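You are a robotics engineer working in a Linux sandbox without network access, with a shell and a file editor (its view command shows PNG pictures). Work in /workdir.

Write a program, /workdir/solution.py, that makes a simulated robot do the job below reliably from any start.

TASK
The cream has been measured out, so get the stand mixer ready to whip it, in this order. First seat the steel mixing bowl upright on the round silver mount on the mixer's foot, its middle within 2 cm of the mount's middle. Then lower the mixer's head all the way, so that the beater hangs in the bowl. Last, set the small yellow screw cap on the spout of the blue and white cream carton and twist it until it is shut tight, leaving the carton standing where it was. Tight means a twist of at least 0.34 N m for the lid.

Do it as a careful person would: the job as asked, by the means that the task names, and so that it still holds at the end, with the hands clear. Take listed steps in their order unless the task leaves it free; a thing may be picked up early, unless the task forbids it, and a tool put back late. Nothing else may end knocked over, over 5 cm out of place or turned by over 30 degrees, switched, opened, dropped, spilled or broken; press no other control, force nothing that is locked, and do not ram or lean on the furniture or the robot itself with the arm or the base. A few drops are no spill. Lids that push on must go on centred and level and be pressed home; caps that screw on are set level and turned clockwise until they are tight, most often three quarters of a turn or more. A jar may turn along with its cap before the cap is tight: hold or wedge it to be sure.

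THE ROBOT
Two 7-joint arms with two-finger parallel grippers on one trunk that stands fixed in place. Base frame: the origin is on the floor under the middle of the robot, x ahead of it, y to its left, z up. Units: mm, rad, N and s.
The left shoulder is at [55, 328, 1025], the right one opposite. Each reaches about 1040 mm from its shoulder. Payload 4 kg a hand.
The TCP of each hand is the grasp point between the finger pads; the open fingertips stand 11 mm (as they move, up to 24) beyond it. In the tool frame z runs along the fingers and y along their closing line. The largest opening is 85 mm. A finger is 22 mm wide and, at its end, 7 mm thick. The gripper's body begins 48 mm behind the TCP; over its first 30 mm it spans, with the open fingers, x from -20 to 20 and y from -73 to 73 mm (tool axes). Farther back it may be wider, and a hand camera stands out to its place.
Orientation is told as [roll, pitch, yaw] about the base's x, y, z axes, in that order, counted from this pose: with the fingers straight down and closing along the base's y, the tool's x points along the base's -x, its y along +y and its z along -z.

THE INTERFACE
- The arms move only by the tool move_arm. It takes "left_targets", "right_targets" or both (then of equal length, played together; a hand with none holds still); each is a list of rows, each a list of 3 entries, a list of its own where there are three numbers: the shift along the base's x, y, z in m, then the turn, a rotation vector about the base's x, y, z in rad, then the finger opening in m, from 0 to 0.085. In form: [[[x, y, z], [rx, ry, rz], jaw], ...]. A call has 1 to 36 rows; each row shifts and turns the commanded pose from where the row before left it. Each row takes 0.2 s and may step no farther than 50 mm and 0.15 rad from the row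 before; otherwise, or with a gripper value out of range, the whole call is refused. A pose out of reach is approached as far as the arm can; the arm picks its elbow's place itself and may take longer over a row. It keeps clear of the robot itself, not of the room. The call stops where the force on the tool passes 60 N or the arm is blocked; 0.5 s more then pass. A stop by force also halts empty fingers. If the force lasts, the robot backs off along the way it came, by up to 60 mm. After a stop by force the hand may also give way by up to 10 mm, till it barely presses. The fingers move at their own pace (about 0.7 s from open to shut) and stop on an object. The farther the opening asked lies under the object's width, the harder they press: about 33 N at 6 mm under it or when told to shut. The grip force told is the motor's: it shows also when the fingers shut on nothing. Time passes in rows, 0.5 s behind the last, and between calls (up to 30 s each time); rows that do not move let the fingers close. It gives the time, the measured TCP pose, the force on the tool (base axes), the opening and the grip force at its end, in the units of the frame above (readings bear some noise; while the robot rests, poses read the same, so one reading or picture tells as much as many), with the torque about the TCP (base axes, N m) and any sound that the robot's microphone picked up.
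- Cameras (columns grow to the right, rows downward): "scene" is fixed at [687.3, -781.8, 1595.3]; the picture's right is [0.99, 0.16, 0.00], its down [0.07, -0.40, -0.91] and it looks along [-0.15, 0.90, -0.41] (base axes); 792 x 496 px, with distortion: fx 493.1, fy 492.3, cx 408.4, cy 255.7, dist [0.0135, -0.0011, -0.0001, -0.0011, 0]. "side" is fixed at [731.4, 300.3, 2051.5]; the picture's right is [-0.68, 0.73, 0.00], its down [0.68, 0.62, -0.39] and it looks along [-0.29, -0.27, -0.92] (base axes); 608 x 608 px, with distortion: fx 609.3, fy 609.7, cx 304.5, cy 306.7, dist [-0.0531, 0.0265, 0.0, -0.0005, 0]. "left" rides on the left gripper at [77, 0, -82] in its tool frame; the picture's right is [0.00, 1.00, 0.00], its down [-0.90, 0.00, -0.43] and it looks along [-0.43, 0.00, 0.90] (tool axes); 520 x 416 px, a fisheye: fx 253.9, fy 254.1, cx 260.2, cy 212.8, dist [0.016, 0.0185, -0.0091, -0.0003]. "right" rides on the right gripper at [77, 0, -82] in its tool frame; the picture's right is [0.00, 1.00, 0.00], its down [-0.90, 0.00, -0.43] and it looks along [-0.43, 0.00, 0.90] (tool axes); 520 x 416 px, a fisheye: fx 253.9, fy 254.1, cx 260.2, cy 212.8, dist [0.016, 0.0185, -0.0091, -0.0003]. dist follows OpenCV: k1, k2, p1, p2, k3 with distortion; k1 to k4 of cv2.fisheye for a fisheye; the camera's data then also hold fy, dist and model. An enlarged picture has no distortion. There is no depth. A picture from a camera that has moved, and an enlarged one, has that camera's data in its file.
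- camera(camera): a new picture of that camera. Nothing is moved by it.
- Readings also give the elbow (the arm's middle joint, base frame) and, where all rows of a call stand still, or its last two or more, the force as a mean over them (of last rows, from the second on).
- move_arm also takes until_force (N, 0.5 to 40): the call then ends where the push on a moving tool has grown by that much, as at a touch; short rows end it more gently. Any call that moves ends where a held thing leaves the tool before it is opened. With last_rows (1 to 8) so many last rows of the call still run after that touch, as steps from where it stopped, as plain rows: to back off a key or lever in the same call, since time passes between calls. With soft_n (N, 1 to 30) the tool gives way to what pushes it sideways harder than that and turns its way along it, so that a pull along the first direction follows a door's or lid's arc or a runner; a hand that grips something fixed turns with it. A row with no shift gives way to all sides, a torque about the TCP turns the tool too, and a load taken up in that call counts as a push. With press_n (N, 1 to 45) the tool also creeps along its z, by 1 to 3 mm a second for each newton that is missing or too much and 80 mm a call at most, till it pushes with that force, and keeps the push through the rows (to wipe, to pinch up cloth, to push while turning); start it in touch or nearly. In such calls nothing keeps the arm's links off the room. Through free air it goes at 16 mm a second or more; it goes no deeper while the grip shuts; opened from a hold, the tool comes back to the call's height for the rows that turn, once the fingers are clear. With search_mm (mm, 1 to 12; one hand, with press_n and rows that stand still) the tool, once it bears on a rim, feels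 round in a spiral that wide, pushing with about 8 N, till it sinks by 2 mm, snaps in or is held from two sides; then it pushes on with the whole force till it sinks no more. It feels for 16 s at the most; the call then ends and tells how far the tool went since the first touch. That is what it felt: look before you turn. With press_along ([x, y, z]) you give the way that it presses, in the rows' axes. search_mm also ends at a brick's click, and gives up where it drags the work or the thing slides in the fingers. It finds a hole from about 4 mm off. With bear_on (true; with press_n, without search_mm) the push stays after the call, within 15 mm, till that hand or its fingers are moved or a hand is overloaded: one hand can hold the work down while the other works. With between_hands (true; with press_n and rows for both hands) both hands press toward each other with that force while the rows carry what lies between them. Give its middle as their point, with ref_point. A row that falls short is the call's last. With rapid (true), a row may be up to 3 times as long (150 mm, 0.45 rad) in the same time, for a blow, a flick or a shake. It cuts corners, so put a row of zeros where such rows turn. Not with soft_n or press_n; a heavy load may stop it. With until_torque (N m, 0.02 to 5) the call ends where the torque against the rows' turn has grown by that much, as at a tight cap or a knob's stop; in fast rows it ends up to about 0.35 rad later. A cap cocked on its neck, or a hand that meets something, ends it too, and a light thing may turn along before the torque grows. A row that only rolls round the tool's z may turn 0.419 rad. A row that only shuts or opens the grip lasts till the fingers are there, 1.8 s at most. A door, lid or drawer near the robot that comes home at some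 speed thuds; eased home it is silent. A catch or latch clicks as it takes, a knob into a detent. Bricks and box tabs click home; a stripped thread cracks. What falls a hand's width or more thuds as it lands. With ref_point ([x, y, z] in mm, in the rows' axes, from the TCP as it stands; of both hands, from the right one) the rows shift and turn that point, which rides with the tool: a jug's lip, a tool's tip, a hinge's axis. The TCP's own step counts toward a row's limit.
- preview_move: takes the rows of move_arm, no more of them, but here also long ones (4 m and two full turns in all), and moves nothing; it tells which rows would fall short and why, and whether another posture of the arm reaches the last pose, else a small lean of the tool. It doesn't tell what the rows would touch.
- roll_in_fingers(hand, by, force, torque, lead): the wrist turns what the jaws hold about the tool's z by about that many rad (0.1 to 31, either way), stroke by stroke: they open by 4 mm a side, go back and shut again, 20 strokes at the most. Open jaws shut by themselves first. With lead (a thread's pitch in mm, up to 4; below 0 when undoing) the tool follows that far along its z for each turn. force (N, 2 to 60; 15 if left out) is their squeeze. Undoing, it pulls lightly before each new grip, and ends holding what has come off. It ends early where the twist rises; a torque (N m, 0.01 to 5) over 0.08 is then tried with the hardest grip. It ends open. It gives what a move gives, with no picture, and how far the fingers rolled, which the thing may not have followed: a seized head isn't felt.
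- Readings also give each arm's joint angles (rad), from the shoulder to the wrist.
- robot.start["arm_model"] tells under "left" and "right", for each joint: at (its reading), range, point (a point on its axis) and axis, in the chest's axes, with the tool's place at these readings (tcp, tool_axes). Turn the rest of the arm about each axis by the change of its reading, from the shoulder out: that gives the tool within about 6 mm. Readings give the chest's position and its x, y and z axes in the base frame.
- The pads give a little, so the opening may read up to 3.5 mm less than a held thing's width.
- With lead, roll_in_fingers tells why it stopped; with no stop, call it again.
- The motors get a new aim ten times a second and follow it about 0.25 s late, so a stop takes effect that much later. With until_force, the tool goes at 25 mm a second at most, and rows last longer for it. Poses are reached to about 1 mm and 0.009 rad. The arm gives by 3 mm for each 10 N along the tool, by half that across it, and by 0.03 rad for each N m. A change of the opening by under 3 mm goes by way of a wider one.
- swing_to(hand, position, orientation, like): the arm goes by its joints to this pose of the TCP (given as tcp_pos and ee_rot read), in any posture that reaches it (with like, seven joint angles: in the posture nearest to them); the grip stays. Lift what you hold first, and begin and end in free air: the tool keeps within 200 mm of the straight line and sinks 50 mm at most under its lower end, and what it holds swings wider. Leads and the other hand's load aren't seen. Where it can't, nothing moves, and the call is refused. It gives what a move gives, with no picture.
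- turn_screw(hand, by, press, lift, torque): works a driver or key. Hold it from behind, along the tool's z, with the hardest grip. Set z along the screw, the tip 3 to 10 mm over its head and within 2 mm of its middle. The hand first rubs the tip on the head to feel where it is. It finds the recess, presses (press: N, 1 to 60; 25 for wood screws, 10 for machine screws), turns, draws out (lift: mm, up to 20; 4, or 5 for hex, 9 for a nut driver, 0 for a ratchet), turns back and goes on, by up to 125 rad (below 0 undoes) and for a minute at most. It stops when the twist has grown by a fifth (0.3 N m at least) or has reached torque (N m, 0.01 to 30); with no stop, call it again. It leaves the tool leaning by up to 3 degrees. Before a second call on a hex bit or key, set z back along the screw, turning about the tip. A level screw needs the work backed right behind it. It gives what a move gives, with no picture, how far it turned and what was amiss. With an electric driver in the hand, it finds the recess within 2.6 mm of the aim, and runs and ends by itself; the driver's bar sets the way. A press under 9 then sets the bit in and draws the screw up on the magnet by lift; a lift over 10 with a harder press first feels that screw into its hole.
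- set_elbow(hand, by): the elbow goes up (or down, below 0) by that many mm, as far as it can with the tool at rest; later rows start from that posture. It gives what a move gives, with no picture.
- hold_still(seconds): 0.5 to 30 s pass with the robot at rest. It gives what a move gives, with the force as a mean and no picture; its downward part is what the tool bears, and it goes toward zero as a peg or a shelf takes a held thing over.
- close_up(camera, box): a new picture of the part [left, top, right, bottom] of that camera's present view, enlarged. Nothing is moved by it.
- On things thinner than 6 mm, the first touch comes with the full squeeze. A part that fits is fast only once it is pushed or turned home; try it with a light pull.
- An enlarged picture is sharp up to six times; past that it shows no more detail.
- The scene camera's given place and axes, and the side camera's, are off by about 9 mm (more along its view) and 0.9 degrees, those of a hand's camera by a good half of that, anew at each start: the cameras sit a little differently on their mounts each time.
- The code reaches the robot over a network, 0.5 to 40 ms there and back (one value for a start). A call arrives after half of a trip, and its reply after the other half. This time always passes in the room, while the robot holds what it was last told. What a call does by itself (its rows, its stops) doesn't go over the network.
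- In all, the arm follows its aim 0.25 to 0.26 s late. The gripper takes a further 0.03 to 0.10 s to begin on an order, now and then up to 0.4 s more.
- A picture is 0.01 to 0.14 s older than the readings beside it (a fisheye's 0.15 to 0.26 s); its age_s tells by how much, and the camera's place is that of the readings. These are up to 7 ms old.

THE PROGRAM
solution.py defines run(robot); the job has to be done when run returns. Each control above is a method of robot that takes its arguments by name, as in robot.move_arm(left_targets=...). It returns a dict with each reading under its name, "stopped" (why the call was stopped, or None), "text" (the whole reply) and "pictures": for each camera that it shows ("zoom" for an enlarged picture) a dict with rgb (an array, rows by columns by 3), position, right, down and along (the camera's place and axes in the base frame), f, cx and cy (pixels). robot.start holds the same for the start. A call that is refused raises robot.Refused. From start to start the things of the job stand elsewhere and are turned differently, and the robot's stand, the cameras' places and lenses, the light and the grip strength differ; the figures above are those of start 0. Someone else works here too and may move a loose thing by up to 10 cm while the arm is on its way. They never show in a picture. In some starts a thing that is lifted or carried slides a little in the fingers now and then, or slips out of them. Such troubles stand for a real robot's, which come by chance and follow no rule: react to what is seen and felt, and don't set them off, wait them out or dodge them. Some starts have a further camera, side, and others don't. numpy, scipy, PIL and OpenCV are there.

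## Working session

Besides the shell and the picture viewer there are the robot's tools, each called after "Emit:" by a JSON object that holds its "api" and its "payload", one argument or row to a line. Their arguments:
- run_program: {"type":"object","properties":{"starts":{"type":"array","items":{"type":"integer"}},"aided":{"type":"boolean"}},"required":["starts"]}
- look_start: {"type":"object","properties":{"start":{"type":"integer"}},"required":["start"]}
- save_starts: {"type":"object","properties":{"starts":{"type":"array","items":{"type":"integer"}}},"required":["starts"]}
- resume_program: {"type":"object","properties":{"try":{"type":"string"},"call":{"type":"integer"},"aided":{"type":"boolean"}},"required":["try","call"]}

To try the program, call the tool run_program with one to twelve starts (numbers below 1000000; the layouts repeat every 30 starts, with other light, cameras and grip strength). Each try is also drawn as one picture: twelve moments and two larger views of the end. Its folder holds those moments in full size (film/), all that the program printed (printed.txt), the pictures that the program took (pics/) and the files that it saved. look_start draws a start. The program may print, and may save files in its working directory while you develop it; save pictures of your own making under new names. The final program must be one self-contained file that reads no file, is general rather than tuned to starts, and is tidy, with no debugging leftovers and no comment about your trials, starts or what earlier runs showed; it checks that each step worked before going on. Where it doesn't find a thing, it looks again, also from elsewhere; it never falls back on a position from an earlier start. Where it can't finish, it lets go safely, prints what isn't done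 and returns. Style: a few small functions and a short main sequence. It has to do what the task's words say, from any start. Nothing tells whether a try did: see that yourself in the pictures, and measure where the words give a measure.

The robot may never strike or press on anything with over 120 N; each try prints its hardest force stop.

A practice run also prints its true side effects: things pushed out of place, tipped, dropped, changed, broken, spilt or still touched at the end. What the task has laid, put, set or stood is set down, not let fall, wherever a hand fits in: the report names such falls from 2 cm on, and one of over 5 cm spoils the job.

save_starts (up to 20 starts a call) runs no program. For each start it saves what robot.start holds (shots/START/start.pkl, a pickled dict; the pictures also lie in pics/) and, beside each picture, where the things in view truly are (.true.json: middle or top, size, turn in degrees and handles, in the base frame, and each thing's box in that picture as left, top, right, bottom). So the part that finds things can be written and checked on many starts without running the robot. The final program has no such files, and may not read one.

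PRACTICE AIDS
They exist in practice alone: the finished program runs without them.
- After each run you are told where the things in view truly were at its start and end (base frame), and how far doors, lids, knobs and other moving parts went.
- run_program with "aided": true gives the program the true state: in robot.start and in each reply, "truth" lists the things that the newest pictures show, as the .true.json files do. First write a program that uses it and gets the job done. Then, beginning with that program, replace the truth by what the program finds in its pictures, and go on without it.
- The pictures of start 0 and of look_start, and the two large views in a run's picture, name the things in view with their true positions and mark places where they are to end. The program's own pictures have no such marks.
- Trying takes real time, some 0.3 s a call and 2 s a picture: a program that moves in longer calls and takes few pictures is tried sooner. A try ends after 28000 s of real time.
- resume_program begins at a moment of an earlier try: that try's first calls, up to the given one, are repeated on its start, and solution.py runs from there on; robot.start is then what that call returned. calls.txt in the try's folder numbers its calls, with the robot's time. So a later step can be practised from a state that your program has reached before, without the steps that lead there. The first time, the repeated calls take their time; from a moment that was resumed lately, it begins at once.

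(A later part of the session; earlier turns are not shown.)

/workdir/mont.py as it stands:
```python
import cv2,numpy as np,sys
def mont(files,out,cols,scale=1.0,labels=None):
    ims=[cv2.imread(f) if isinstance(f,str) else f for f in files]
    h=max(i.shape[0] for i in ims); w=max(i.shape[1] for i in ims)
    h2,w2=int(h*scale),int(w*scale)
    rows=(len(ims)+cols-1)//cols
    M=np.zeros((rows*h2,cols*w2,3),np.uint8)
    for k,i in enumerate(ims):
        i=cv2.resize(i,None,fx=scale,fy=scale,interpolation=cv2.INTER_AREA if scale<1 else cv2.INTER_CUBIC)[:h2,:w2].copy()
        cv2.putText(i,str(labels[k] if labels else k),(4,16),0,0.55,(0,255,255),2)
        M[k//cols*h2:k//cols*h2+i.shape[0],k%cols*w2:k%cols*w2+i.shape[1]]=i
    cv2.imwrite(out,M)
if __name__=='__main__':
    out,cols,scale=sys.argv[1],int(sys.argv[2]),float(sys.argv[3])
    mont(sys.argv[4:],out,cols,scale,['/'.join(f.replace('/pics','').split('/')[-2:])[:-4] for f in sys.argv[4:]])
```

View /workdir/my/side_a.png

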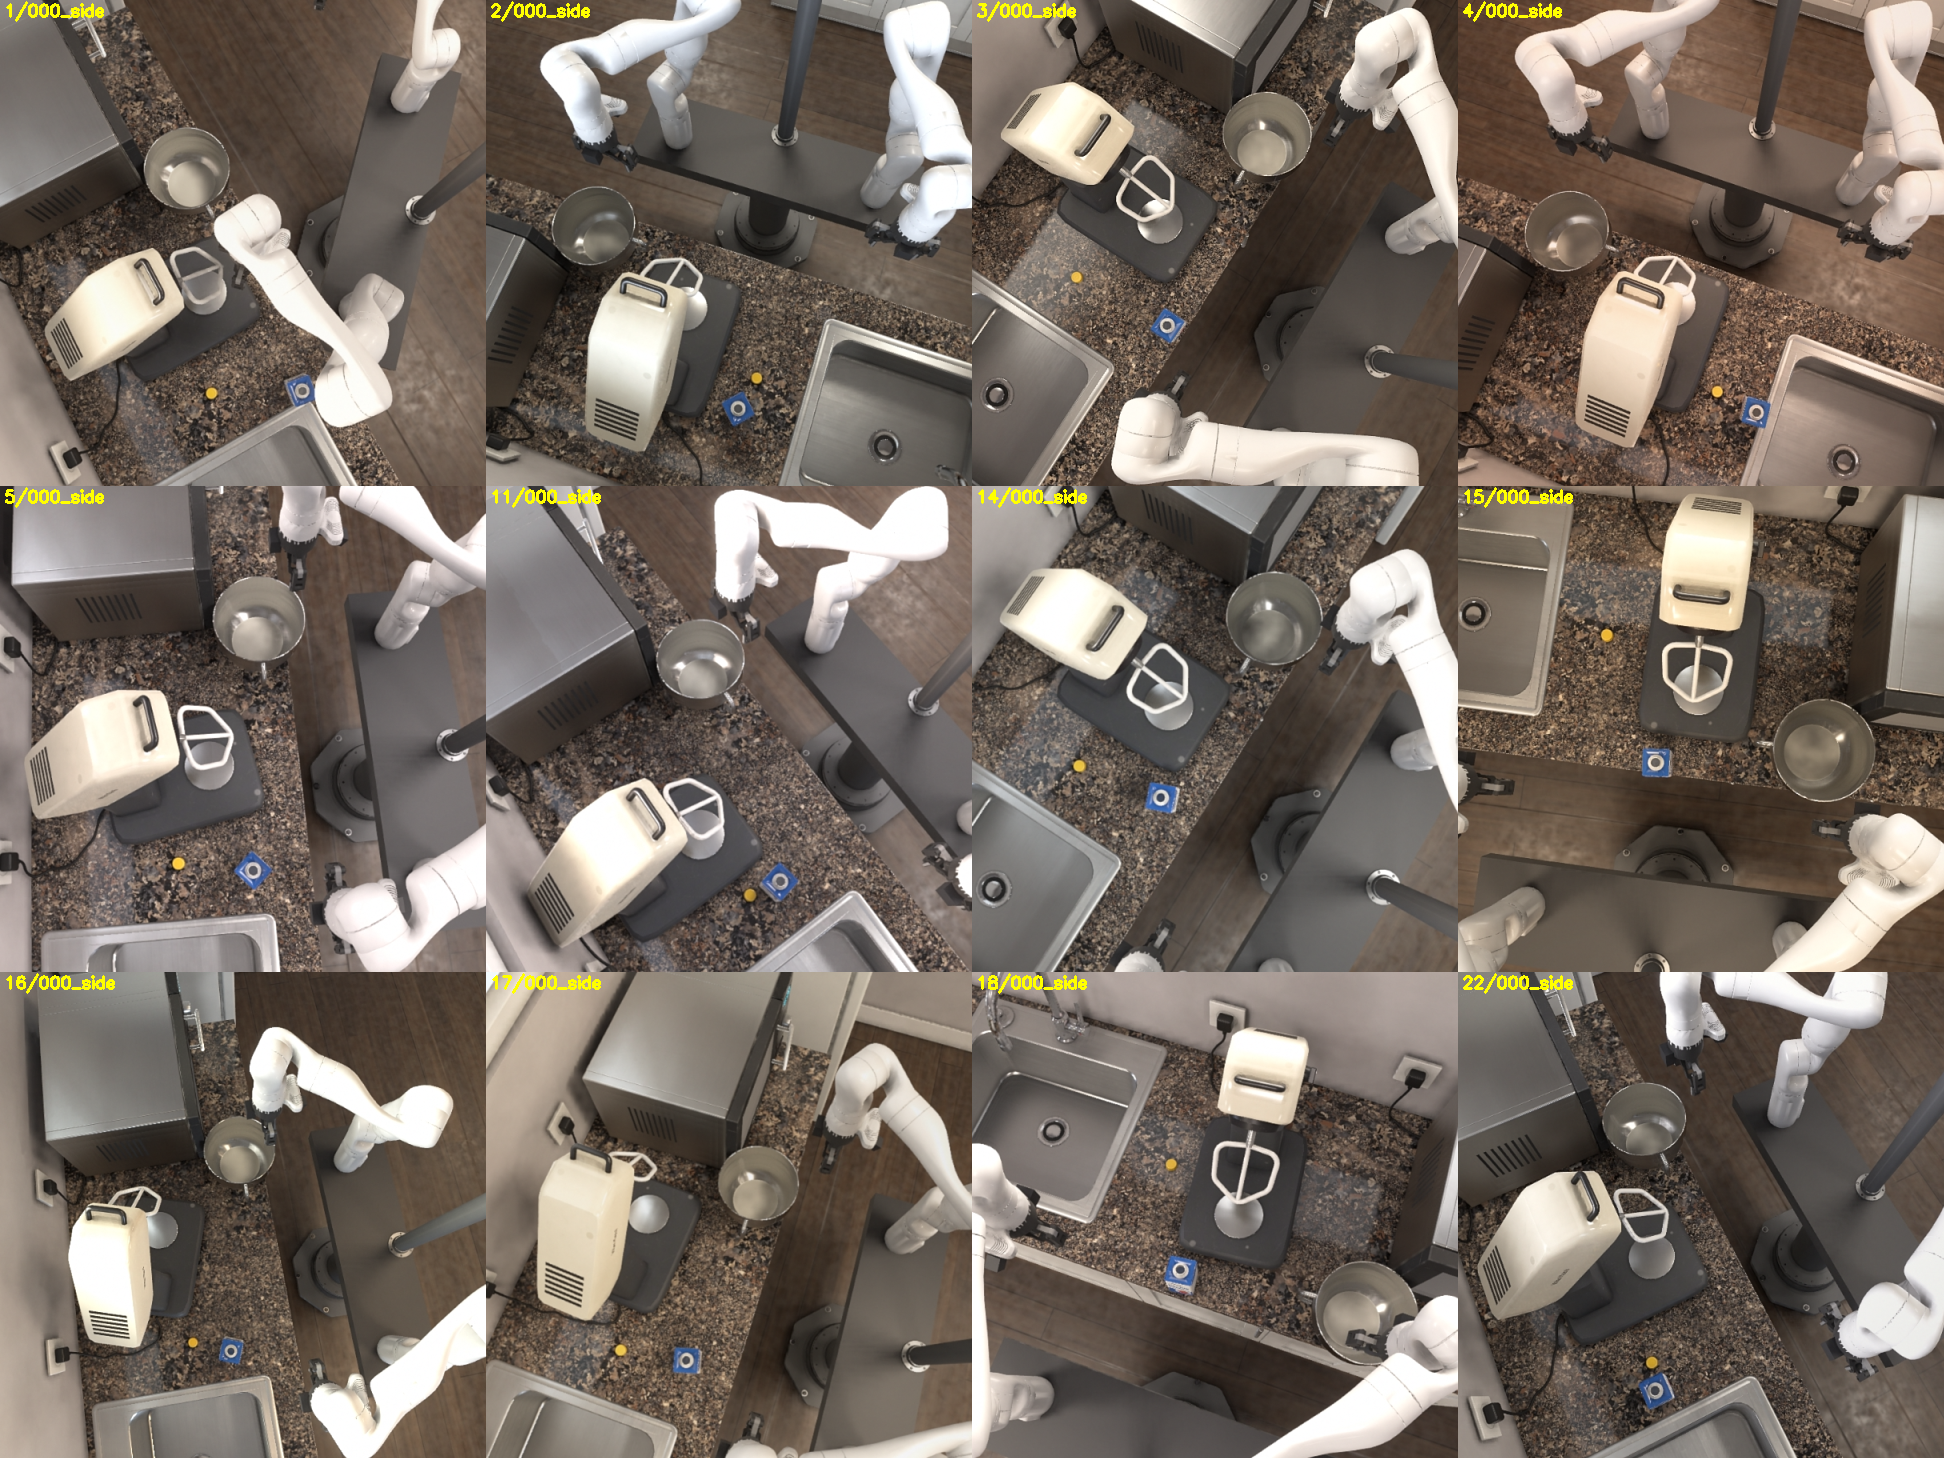

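View /workdir/my/side_b.png

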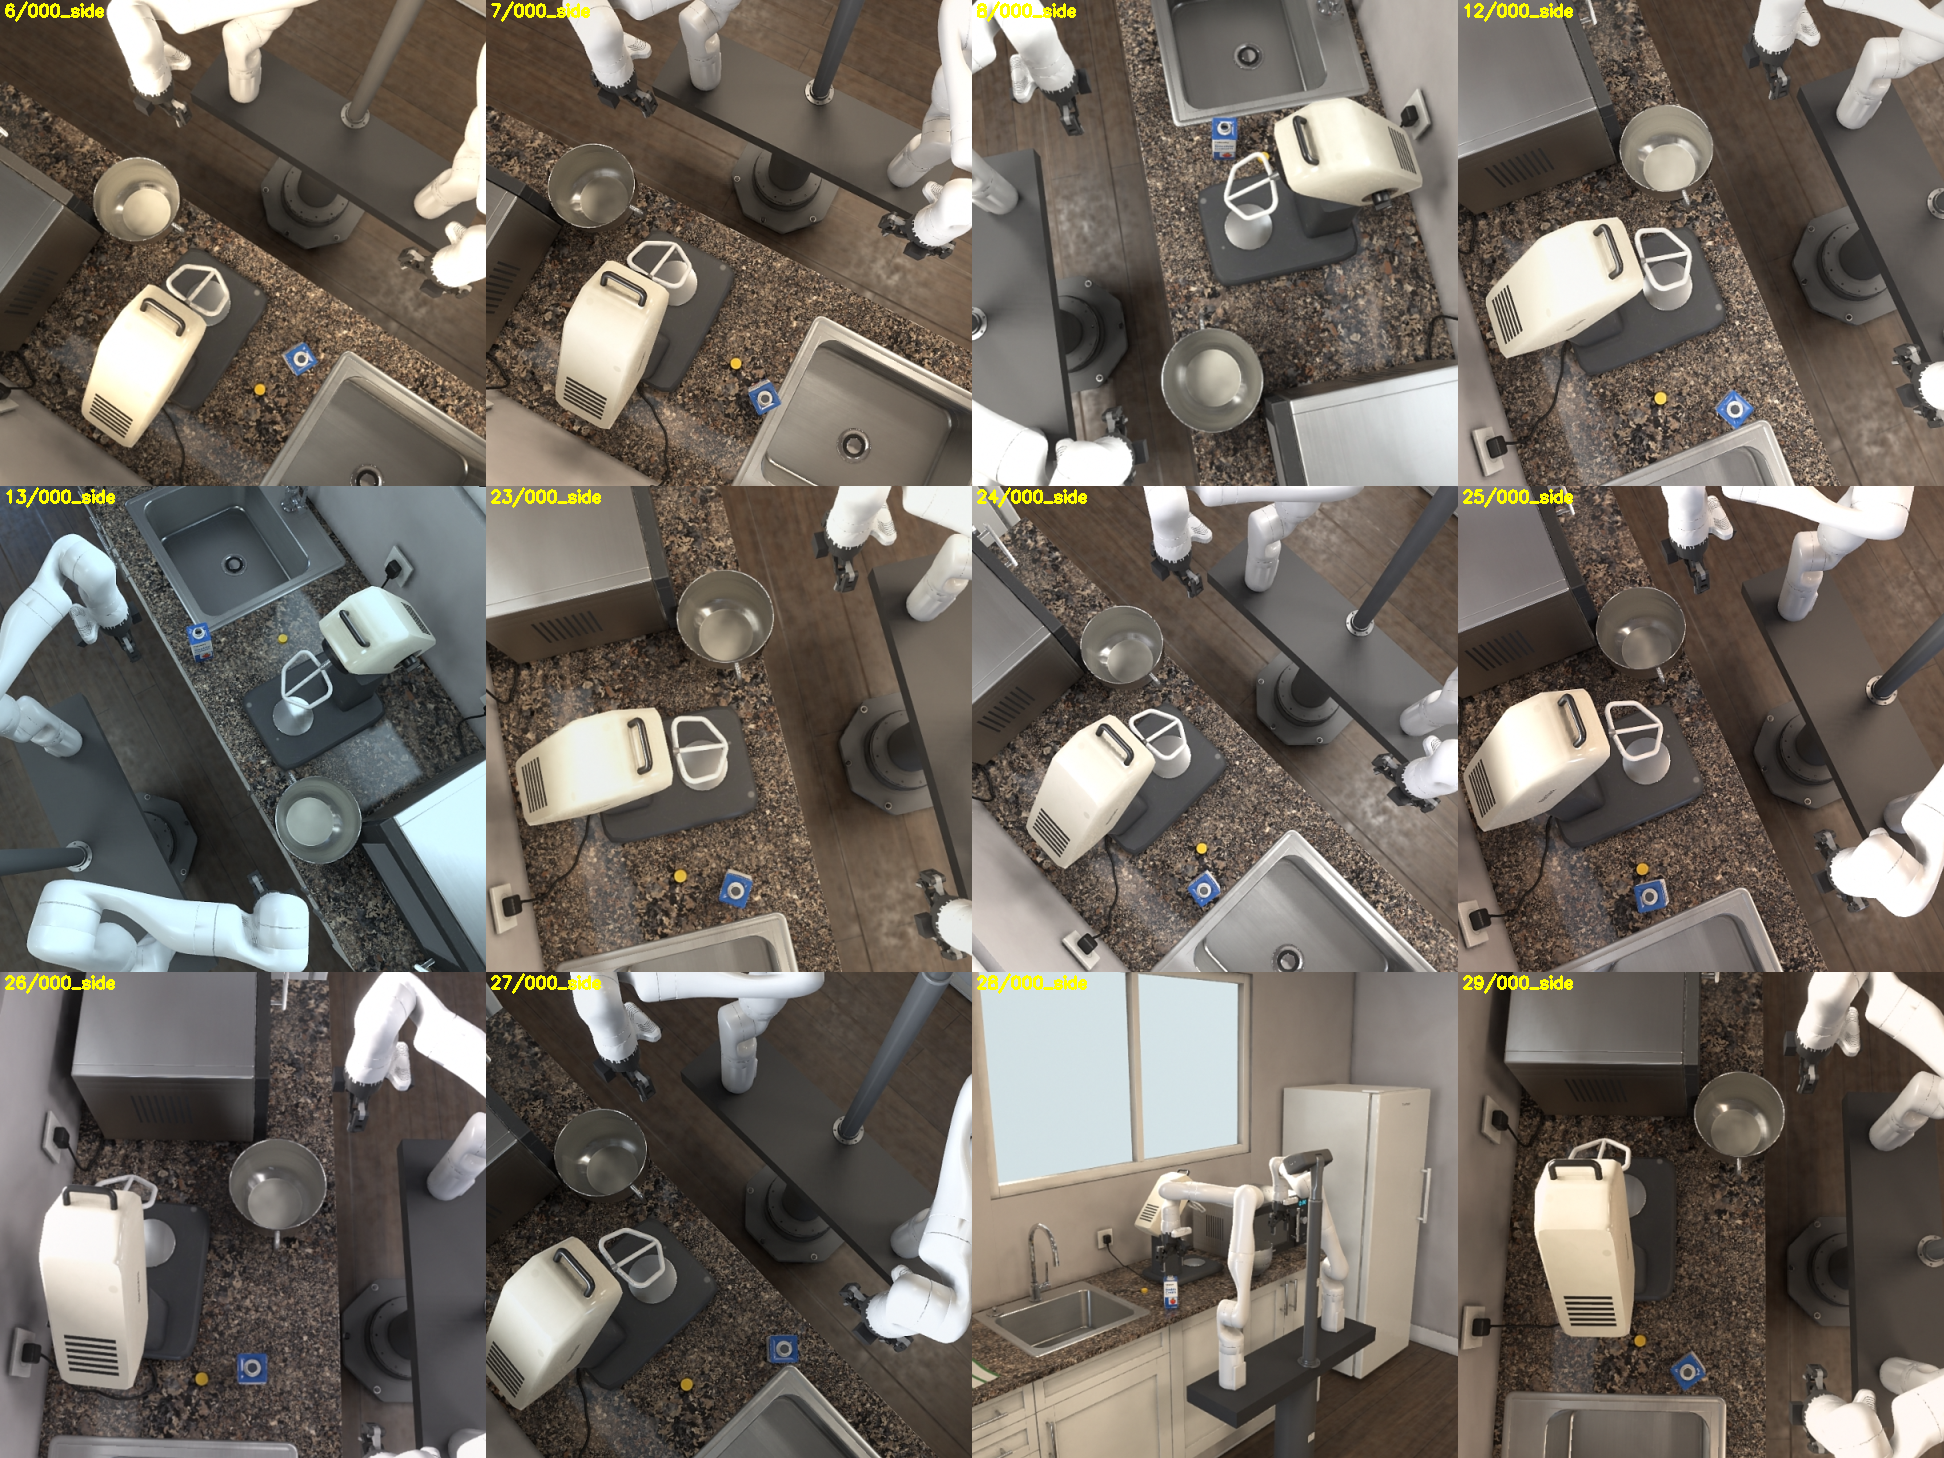

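View /workdir/my/scene_a.png

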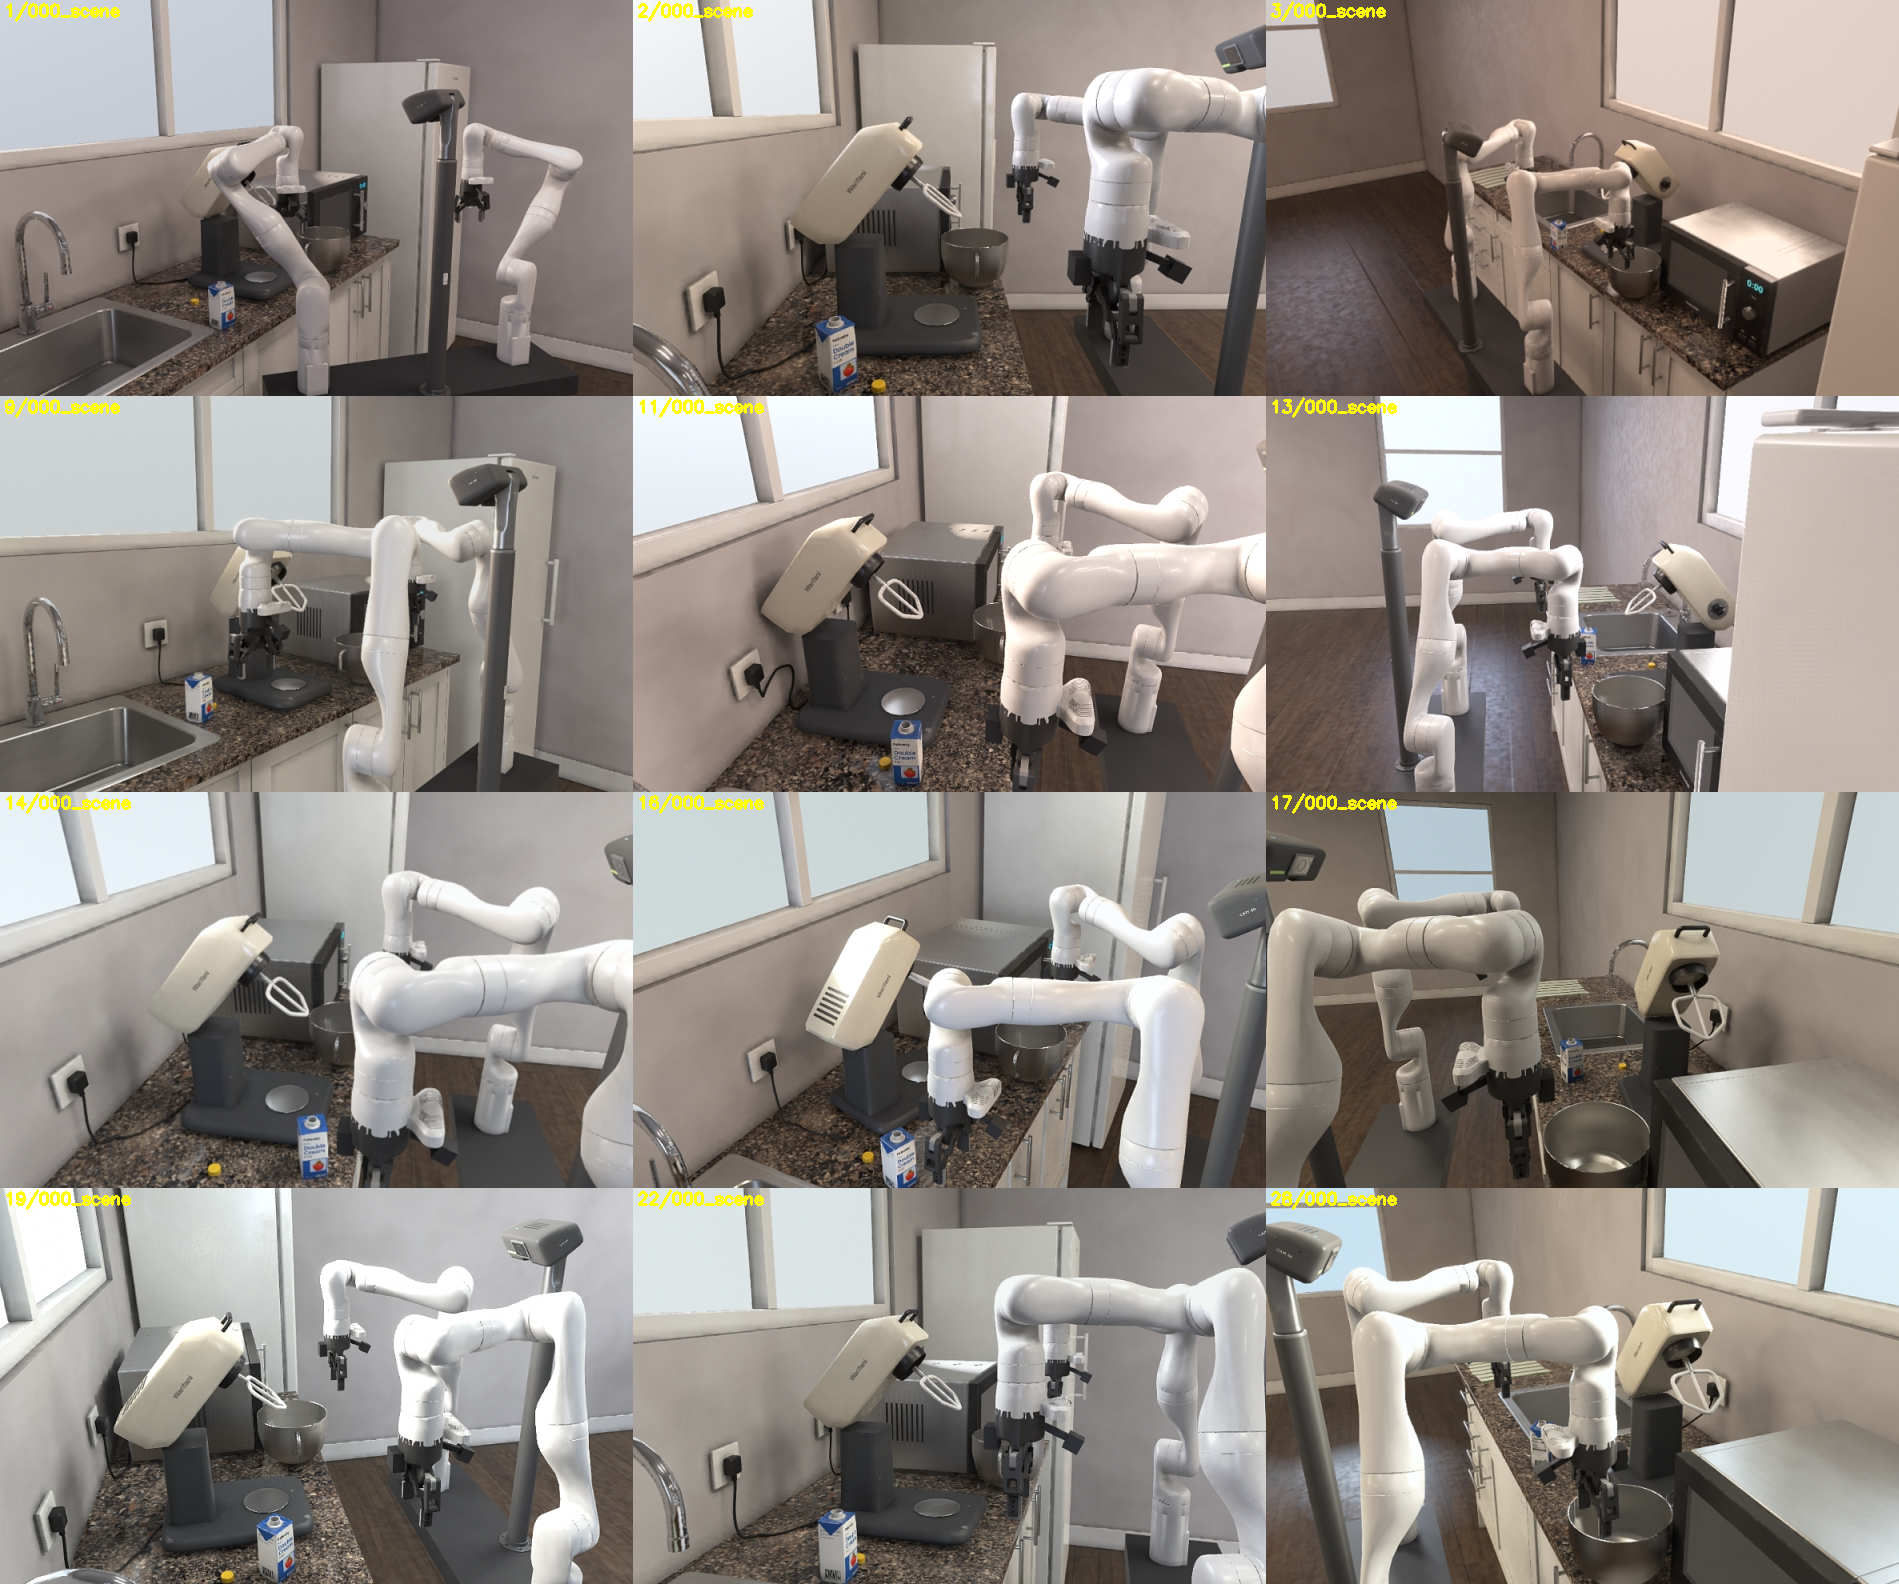

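```bash
cd /workdir; cat > kin.py <<'E'
import numpy as np, pickle
from scipy.spatial.transform import Rotation as Rot
def fk(model,q,chest=np.array([0,0,1024.8])):
    R,t=np.eye(3),np.array(chest,float); pts=[];axes=[]
    for p,a,d in zip(np.array(model['point']),np.array(model['axis']),np.array(q)-model['at']):
        pts.append(R@p+t); axes.append(R@a)
        S=Rot.from_rotvec(a*d).as_matrix()
        t=t+R@(p-S@p); R=R@S
    return R@model['tcp']+t, R@np.array(model['tool_axes']).T, np.array(pts), np.array(axes)
if __name__=='__main__':
    np.set_printoptions(precision=2,suppress=True)
    d=pickle.load(open('shots/0/start.pkl','rb'))
    for h in ('left','right'):
        m=d['arm_model'][h]
        for q in ([0]*7,[0,0.3,0,1.5,0,1.34,0]):
            p,R,pts,ax=fk(m,q); print(h,q,p);print(R);print(np.c_[pts,ax])
E
python3 kin.py
cat > solution.py <<'E'
import numpy as np, time
def run(robot):
    t=time.time()
    print(dir(robot))
    for cam,box in (("scene",[180,130,440,330]),("scene",[320,140,420,280]),("scene",[220,280,450,450]),("scene",[210,385,330,495]),("scene",[370,275,480,370]),("side",[110,300,340,580]),("side",[150,310,290,420]),("side",[70,220,210,350])):
        r=robot.close_up(camera=cam,box=box)
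        print({k:(v if k!='rgb' else v.shape) for k,v in r['pictures']['zoom'].items()}, time.time()-t)
    print(r['text'], r.keys())
    for h,s in (("left",1),("right",-1)):
        try:
            r=robot.swing_to(hand=h,position=[380,s*330,1300],orientation=[0,0,3.14],like=[0,0,0,1.2,0,1.8,0])
            print(r['text'], time.time()-t)
        except robot.Refused as e: print('refused',e)
    r=robot.preview_move(left_targets=[[[0.1,0,0.1],[0,-0.8,0],0.085],[[0.9,0,0.1],[0,0,0],0.085]])
    print(r)
    r=robot.move_arm(left_targets=[[[0.0,0,0.02],[0,-0.14,0],0.085]]*8,right_targets=[[[0.0,0,0.02],[0,-0.14,0],0.085]]*8)
    print(r['text'],r.keys(),r['pictures'].keys(), time.time()-t)
    r=robot.move_arm(left_targets=[[[0.0,-0.01,0.0],[0,0,-0.14],0.085]]*4,right_targets=[[[0.0,0.01,0.0],[0,0,0.14],0.085]]*4)
    print(r['text'], time.time()-t)
    for c in ('left','right','scene'):
        r=robot.camera(camera=c); print(time.time()-t)
E
```

```text
left [0, 0, 0, 0, 0, 0, 0] [  60.03  328.69 2069.34]
[[-1.  0. -0.]
 [-0. -1.  0.]
 [-0.  0.  1.]]
[[  60.    330.    896.4     0.      0.     -1.  ]
 [  60.02  335.32 1024.8    -0.      1.      0.  ]
 [  60.04  341.77 1235.23    0.     -0.      1.  ]
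 [  60.1   335.37 1445.56   -0.      1.     -0.  ]
 [  60.05  328.96 1653.98   -0.     -0.      1.  ]
 [  60.08  328.8  1759.84   -0.      1.      0.  ]
 [  60.04  328.64 1927.24   -0.      0.      1.  ]]
left [0, 0.3, 0, 1.5, 0, 1.34, 0] [ 491.04  328.72 1045.84]
[[ 1.  0.  0.]
 [ 0. -1.  0.]
 [ 0. -0. -1.]]
[[  60.    330.    896.4     0.      0.     -1.  ]
 [  60.02  335.32 1024.8    -0.      1.      0.  ]
 [ 122.22  341.77 1225.82    0.3    -0.      0.96]
 [ 184.44  335.38 1426.74   -0.      1.     -0.  ]
 [ 387.42  328.98 1379.43    0.97    0.     -0.23]
 [ 490.51  328.83 1355.34   -0.      1.     -0.  ]
 [ 490.81  328.67 1187.94    0.      0.     -1.  ]]
right [0, 0, 0, 0, 0, 0, 0] [  60.17 -328.59 2069.48]
[[-1.  0. -0.]
 [-0. -1. -0.]
 [-0. -0.  1.]]
[[  60.   -330.    896.4     0.      0.      1.  ]
 [  60.03 -335.41 1024.8    -0.      1.      0.  ]
 [  60.02 -341.79 1235.15   -0.     -0.     -1.  ]
 [  60.09 -335.46 1445.59   -0.      1.     -0.  ]
 [  60.15 -329.05 1654.     -0.      0.     -1.  ]
 [  60.1  -328.88 1759.98    0.      1.      0.  ]
 [  60.17 -328.66 1927.48    0.      0.     -1.  ]]
right [0, 0.3, 0, 1.5, 0, 1.34, 0] [ 491.01 -328.59 1045.84]
[[ 1. -0.  0.]
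 [-0. -1. -0.]
 [ 0.  0. -1.]]
[[  60.   -330.    896.4     0.      0.      1.  ]
 [  60.03 -335.41 1024.8    -0.      1.      0.  ]
 [ 122.19 -341.79 1225.75   -0.3    -0.     -0.96]
 [ 184.44 -335.45 1426.78   -0.      1.     -0.  ]
 [ 387.39 -329.04 1379.37   -0.97    0.      0.23]
 [ 490.6  -328.87 1355.34   -0.      1.     -0.  ]
 [ 490.79 -328.65 1187.84   -0.      0.      1.  ]]
```

Emit:
{"api": "run_program", "payload": {
  "starts": [2],
  "aided": true
}}

```text
start 2: the program ran to its end; ended at 4 s after 16 calls; force stops 0; side effects: none; picture: runs/003_start2/film.png
truly, at the start (base frame, mm): mixer bowl middle [515.0, -323.0, 985.0], turned 90.0 degrees; stand mixer middle [688.0, -80.0, 1022.0], turned -90.0 degrees; stand mixer head middle [784.0, -80.0, 1272.0], turned to 50.0 degrees (shut 0.0, open 50.0); double cream carton middle [801.0, 118.0, 976.0], turned -134.0 degrees; microwave door middle [606.0, -594.0, 1061.0], turned to 0.0 degrees (shut 0.0, open 100.0); stand mixer beater middle [614.0, -80.0, 1234.0], turned to 0.0 degrees (shut 0.0, open 180.0)
truly, at the end (base frame, mm): mixer bowl middle [515.0, -323.0, 985.0], turned 90.0 degrees; stand mixer middle [688.0, -80.0, 1022.0], turned -90.0 degrees; stand mixer head middle [784.0, -80.0, 1272.0], turned to 50.0 degrees (shut 0.0, open 50.0); double cream carton middle [801.0, 118.0, 976.0], turned -134.0 degrees; stand mixer beater middle [614.0, -80.0, 1234.0], turned to 0.0 degrees (shut 0.0, open 180.0); microwave door middle [606.0, -594.0, 1061.0], turned to 0.0 degrees (shut 0.0, open 100.0)
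truly, parts that move: stand mixer head turns from 0 (shut) to 50 (open) degrees: 50 at the start, 50 to 50 on the way, 50 at the end; microwave door turns from 0 (shut) to 100 (open) degrees: 0 at the start, 0 to 0 on the way, 0 at the end; stand mixer beater turns from 0 (shut) to 180 (open) degrees: 0 at the start, 0 to 0 on the way, 0 at the end
.0, 100.0]}, {'name': 'stand mixer beater', 'centre': [614.0, -80.0, 1234.0], 'moves': 'turns', 'axis': [0.77, 0.0, 0.64], 'pivot': [658.0, -80.0, 1271.0], 'now': 0.0, 'shut_open': [0.0, 180.0]}], 'pictures': {}}
clock: 2.9
left_tcp_pos: [372.8, 334.7, 1289.3]
left_ee_rot: [-0.005, -1.121, 0.002]
left_wrist_force: [-0.1, 0.7, 0.9]
left_ft_torque: [0.02, 0.0, 0.02]
left_opening: 85.4
left_gripper_force: 0.0
left_joint angles: [-0.99, -0.721, -0.086, 2.021, -0.96, 1.143, -2.149]
left_elbow: [-96.8, 101.5, 1342.9]
right_tcp_pos: [373.8, -336.1, 1290.9]
right_ee_rot: [-0.007, -1.122, 0.009]
right_wrist_force: [0.7, -0.4, -0.8]
right_ft_torque: [0.01, -0.05, 0.04]
right_opening: 85.3
right_gripper_force: 0.0
right_joint angles: [-1.325, -0.74, -0.112, 2.016, -1.112, 1.4, -1.988]
right_elbow: [-12.3, -54.4, 1336.4]
left joints allow a turn about the tool's z of: [6.283, 0.0]
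right joints allow a turn about the tool's z of: [1.222, 0.0]
chest position: [-0.1, -0.2, 1024.8]
chest axes: [[1.0, 0.0, 0.0001], [0.0, 1.0, 0.0001], [-0.0001, -0.0001, 1.0]] dict_keys(['stopped', 'text', 'clock', 'left_tcp_pos', 'left_ee_rot', 'left_wrist_force', 'left_ft_torque', 'left_opening', 'left_gripper_force', 'left_joint angles', 'left_elbow', 'right_tcp_pos', 'right_ee_rot', 'right_wrist_force', 'right_ft_torque', 'right_opening', 'right_gripper_force', 'right_joint angles', 'right_elbow', "left joints allow a turn about the tool's z of", "right joints allow a turn about the tool's z of", 'chest position', 'chest axes', 'truth', 'pictures']) dict_keys([]) 8.14579176902771
clock: 4.2
left_tcp_pos: [373.3, 293.9, 1289.3]
left_ee_rot: [0.01, -1.122, -0.569]
left_wrist_force: [0.0, -0.4, -0.3]
left_ft_torque: [-0.02, 0.0, -0.02]
left_opening: 85.4
left_gripper_force: 0.0
left_joint angles: [-0.648, -0.452, 0.15, 1.957, -1.037, 1.395, -1.721]
left_elbow: [-91.5, 226.1, 1404.1]
right_tcp_pos: [374.9, -294.8, 1289.1]
right_ee_rot: [-0.017, -1.122, 0.576]
right_wrist_force: [-0.4, 0.3, -0.2]
right_ft_torque: [-0.03, 0.02, -0.06]
right_opening: 85.3
right_gripper_force: 0.1
right_joint angles: [-1.072, -0.435, -0.047, 1.953, -1.143, 1.606, -1.604]
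right_elbow: [-32.0, -177.6, 1407.8]
left joints allow a turn about the tool's z of: [6.283, -1.396]
right joints allow a turn about the tool's z of: [1.571, -6.283]
chest position: [-0.0, 0.0, 1024.8]
chest axes: [[1.0, 0.0, 0.0], [0.0, 1.0, -0.0001], [0.0, 0.0001, 1.0]] 9.100752353668213
9.91353988647461
10.672538757324219
11.340549230575562
```

```bash
cd /workdir; ls -R runs/003_start2; cut -c1-600 runs/003_start2/printed.txt | head -50; cat runs/003_start2/calls.txt; python3 mont.py my/a.png 4 0.8 runs/003_start2/pics/*.png
```

```text
runs/003_start2:
calls.txt
film
film.png
pics
printed.txt
solution.py

runs/003_start2/film:
00_0s.png
01_0s.png
02_0s.png
03_4s.png
04_4s.png
05_4s.png
06_4s.png
07_4s.png
08_4s.png
09_4s.png
10_4s.png
11_4s.png

runs/003_start2/pics:
000_left.json
000_left.png
000_right.json
000_right.png
000_scene.json
000_scene.png
000_side.json
000_side.png
001_zoom.json
001_zoom.png
002_zoom.json
002_zoom.png
003_zoom.json
003_zoom.png
004_zoom.json
004_zoom.png
005_zoom.json
005_zoom.png
006_zoom.json
006_zoom.png
007_zoom.json
007_zoom.png
008_zoom.json
008_zoom.png
014_left.json
014_left.png
015_right.json
015_right.png
016_scene.json
016_scene.png
['Refused', '__class__', '__delattr__', '__dict__', '__dir__', '__doc__', '__eq__', '__firstlineno__', '__format__', '__ge__', '__getattr__', '__getattribute__', '__getstate__', '__gt__', '__hash__', '__init__', '__init_subclass__', '__le__', '__lt__', '__module__', '__ne__', '__new__', '__reduce__', '__reduce_ex__', '__repr__', '__setattr__', '__sizeof__', '__static_attributes__', '__str__', '__subclasshook__', '__weakref__', '_answer', '_n', 'start']
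{'position': array([ 569.9,  827.2, 1425.9]), 'right': array([-0.9999,  0.0125,  0.    ]), 'down': array([ 0.0026,  0.2095, -0.9778]), 'along': array([-0.0122, -0.9777, -0.2095]), 'f': 1293.1, 'cx': 639.6, 'cy': 312.9, 'age_s': 0.08, 'rgb': (498, 792, 3)} 0.9479100704193115
{'position': array([ 569.9,  827.2, 1425.9]), 'right': array([-0.9999,  0.0125,  0.    ]), 'down': array([ 0.0026,  0.2095, -0.9778]), 'along': array([-0.0122, -0.9777, -0.2095]), 'f': 1847.4, 'cx': 532.3, 'cy': 411.7, 'age_s': 0.09, 'rgb': (498, 792, 3)} 1.677520990371704
{'position': array([ 569.9,  827.2, 1425.9]), 'right': array([-0.9999,  0.0125,  0.    ]), 'down': array([ 0.0026,  0.2095, -0.9778]), 'along': array([-0.0122, -0.9777, -0.2095]), 'f': 1522.5, 'cx': 610.1, 'cy': -71.3, 'age_s': 0.11, 'rgb': (498, 792, 3)} 2.4603941440582275
{'position': array([ 569.9,  827.2, 1425.9]), 'right': array([-0.9999,  0.0125,  0.    ]), 'down': array([ 0.0026,  0.2095, -0.9778]), 'along': array([-0.0122, -0.9777, -0.2095]), 'f': 2357.4, 'cx': 1021.0, 'cy': -585.7, 'age_s': 0.12, 'rgb': (498, 792, 3)} 3.050572156906128
{'position': array([ 569.9,  827.2, 1425.9]), 'right': array([-0.9999,  0.0125,  0.    ]), 'down': array([ 0.0026,  0.2095, -0.9778]), 'along': array([-0.0122, -0.9777, -0.2095]), 'f': 2723.1, 'cx': 308.9, 'cy': -101.6, 'age_s': 0.064, 'rgb': (498, 792, 3)} 3.693185567855835
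{'position': array([ 793.3,  101.9, 2122.7]), 'right': array([-0.3176,  0.9482,  0.    ]), 'down': array([ 0.8982,  0.3009, -0.3204]), 'along': array([-0.3038, -0.1018, -0.9473]), 'f': 1287.8, 'cx': 476.6, 'cy': 14.4, 'age_s': 0.064, 'rgb': (608, 608, 3)} 4.38195538520813
{'position': array([ 793.3,  101.9, 2122.7]), 'right': array([-0.3176,  0.9482,  0.    ]), 'down': array([ 0.8982,  0.3009, -0.3204]), 'along': array([-0.3038, -0.1018, -0.9473]), 'f': 2597.4, 'cx': 670.7, 'cy': 50.9, 'age_s': 0.074, 'rgb': (608, 608, 3)} 5.0199480056762695
{'position': array([ 793.3,  101.9, 2122.7]), 'right': array([-0.3176,  0.9482,  0.    ]), 'down': array([ 0.8982,  0.3009, -0.3204]), 'along': array([-0.3038, -0.1018, -0.9473]), 'f': 2577.8, 'cx': 1013.7, 'cy': 397.7, 'age_s': 0.084, 'rgb': (608, 608, 3)} 5.567598104476929
4.29 times; it has an f, cx and cy of its own dict_keys(['stopped', 'text', '4.29 times; it has an f, cx and cy of its own', 'truth', 'pictures'])
refused it found no way there; nothing moved
refused it found no way there; nothing moved
{'stopped': None, 'text': 'left hand would fall short: row 2 (row 2: joint 1 at its end (1 is at the shoulder); short by 532.0 mm and 0.0 rad; no clear posture reaches the last pose from here)', 'left hand would fall short': 'row 2 (row 2: joint 1 at its end (1 is at the shoulder); short by 532.0 mm and 0.0 rad; no clear posture reaches the last pose from here)', 'truth': [{'name': 'mixer bowl', 'centre': [515.0, -323.0, 985.0], 'size': [237.0, 200.0, 150.0], 'yaw': 90.0, 'tilt': 0, 'foot_top_z': [910.0, 1060.0], 'handles': [[515.0, -211.0, 1010.0]]}, {'name': 'stand mixer', 'centre': [688.0, 
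clock: 2.9
left_tcp_pos: [372.8, 334.7, 1289.3]
left_ee_rot: [-0.005, -1.121, 0.002]
left_wrist_force: [-0.1, 0.7, 0.9]
left_ft_torque: [0.02, 0.0, 0.02]
left_opening: 85.4
left_gripper_force: 0.0
left_joint angles: [-0.99, -0.721, -0.086, 2.021, -0.96, 1.143, -2.149]
left_elbow: [-96.8, 101.5, 1342.9]
right_tcp_pos: [373.8, -336.1, 1290.9]
right_ee_rot: [-0.007, -1.122, 0.009]
right_wrist_force: [0.7, -0.4, -0.8]
right_ft_torque: [0.01, -0.05, 0.04]
right_opening: 85.3
right_gripper_force: 0.0
right_joint angles: [-1.325, -0.74, -0.112, 2.016, -1.112, 1.4, -1.988]
right_elbow: [-12.3, -54.4, 1336.4]
left joints allow a turn about the tool's z of: [6.283, 0.0]
right joints allow a turn about the tool's z of: [1.222, 0.0]
chest position: [-0.1, -0.2, 1024.8]
chest axes: [[1.0, 0.0, 0.0001], [0.0, 1.0, 0.0001], [-0.0001, -0.0001, 1.0]] dict_keys(['stopped', 'text', 'clock', 'left_tcp_pos', 'left_ee_rot', 'left_wrist_force', 'left_ft_torque', 'left_opening', 'left_gripper_force', 'left_joint angles', 'left_elbow', 'right_tcp_pos', 'right_ee_rot', 'right_wrist_force', 'right_ft_torque', 'right_opening', 'right_gripper_force', 'right_joint angles', 'right_elbow', "left joints allow a turn about the tool's z of", "right joints allow a turn about the tool's z of", 'chest position', 'chest axes', 'truth', 'pictures']) dict_keys([]) 8.14579176902771
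clock: 4.2
left_tcp_pos: [373.3, 293.9, 1289.3]
left_ee_rot: [0.01, -1.122, -0.569]
left_wrist_force: [0.0, -0.4, -0.3]
left_ft_torque: [-0.02, 0.0, -0.02]
left_opening: 85.4
left_gripper_force: 0.0
left_joint angles: [-0.648, -0.452, 0.15, 1.957, -1.037, 1.395, -1.721]
left_elbow: [-91.5, 226.1, 1404.1]
right_tcp_pos: [374.9, -294.8, 1289.1]
right_ee_rot: [-0.017, -1.122, 0.576]
right_wrist_force: [-0.4, 0.3, -0.2]
right_ft_torque: [-0.03, 0.02, -0.06]
right_opening: 85.3
right_gripper_force: 0.1
right_joint angles: [-1.072, -0.435, -0.047, 1.953, -1.143, 1.606, -1.604]
1 0.1 s close_up
2 0.1 s close_up
3 0.1 s close_up
4 0.1 s close_up
5 0.1 s close_up
6 0.1 s close_up
7 0.1 s close_up
8 0.1 s close_up
9 0.2 s preview_move
10 2.9 s move_arm
11 4.2 s move_arm
12 4.2 s camera
13 4.2 s camera
14 4.2 s camera
```

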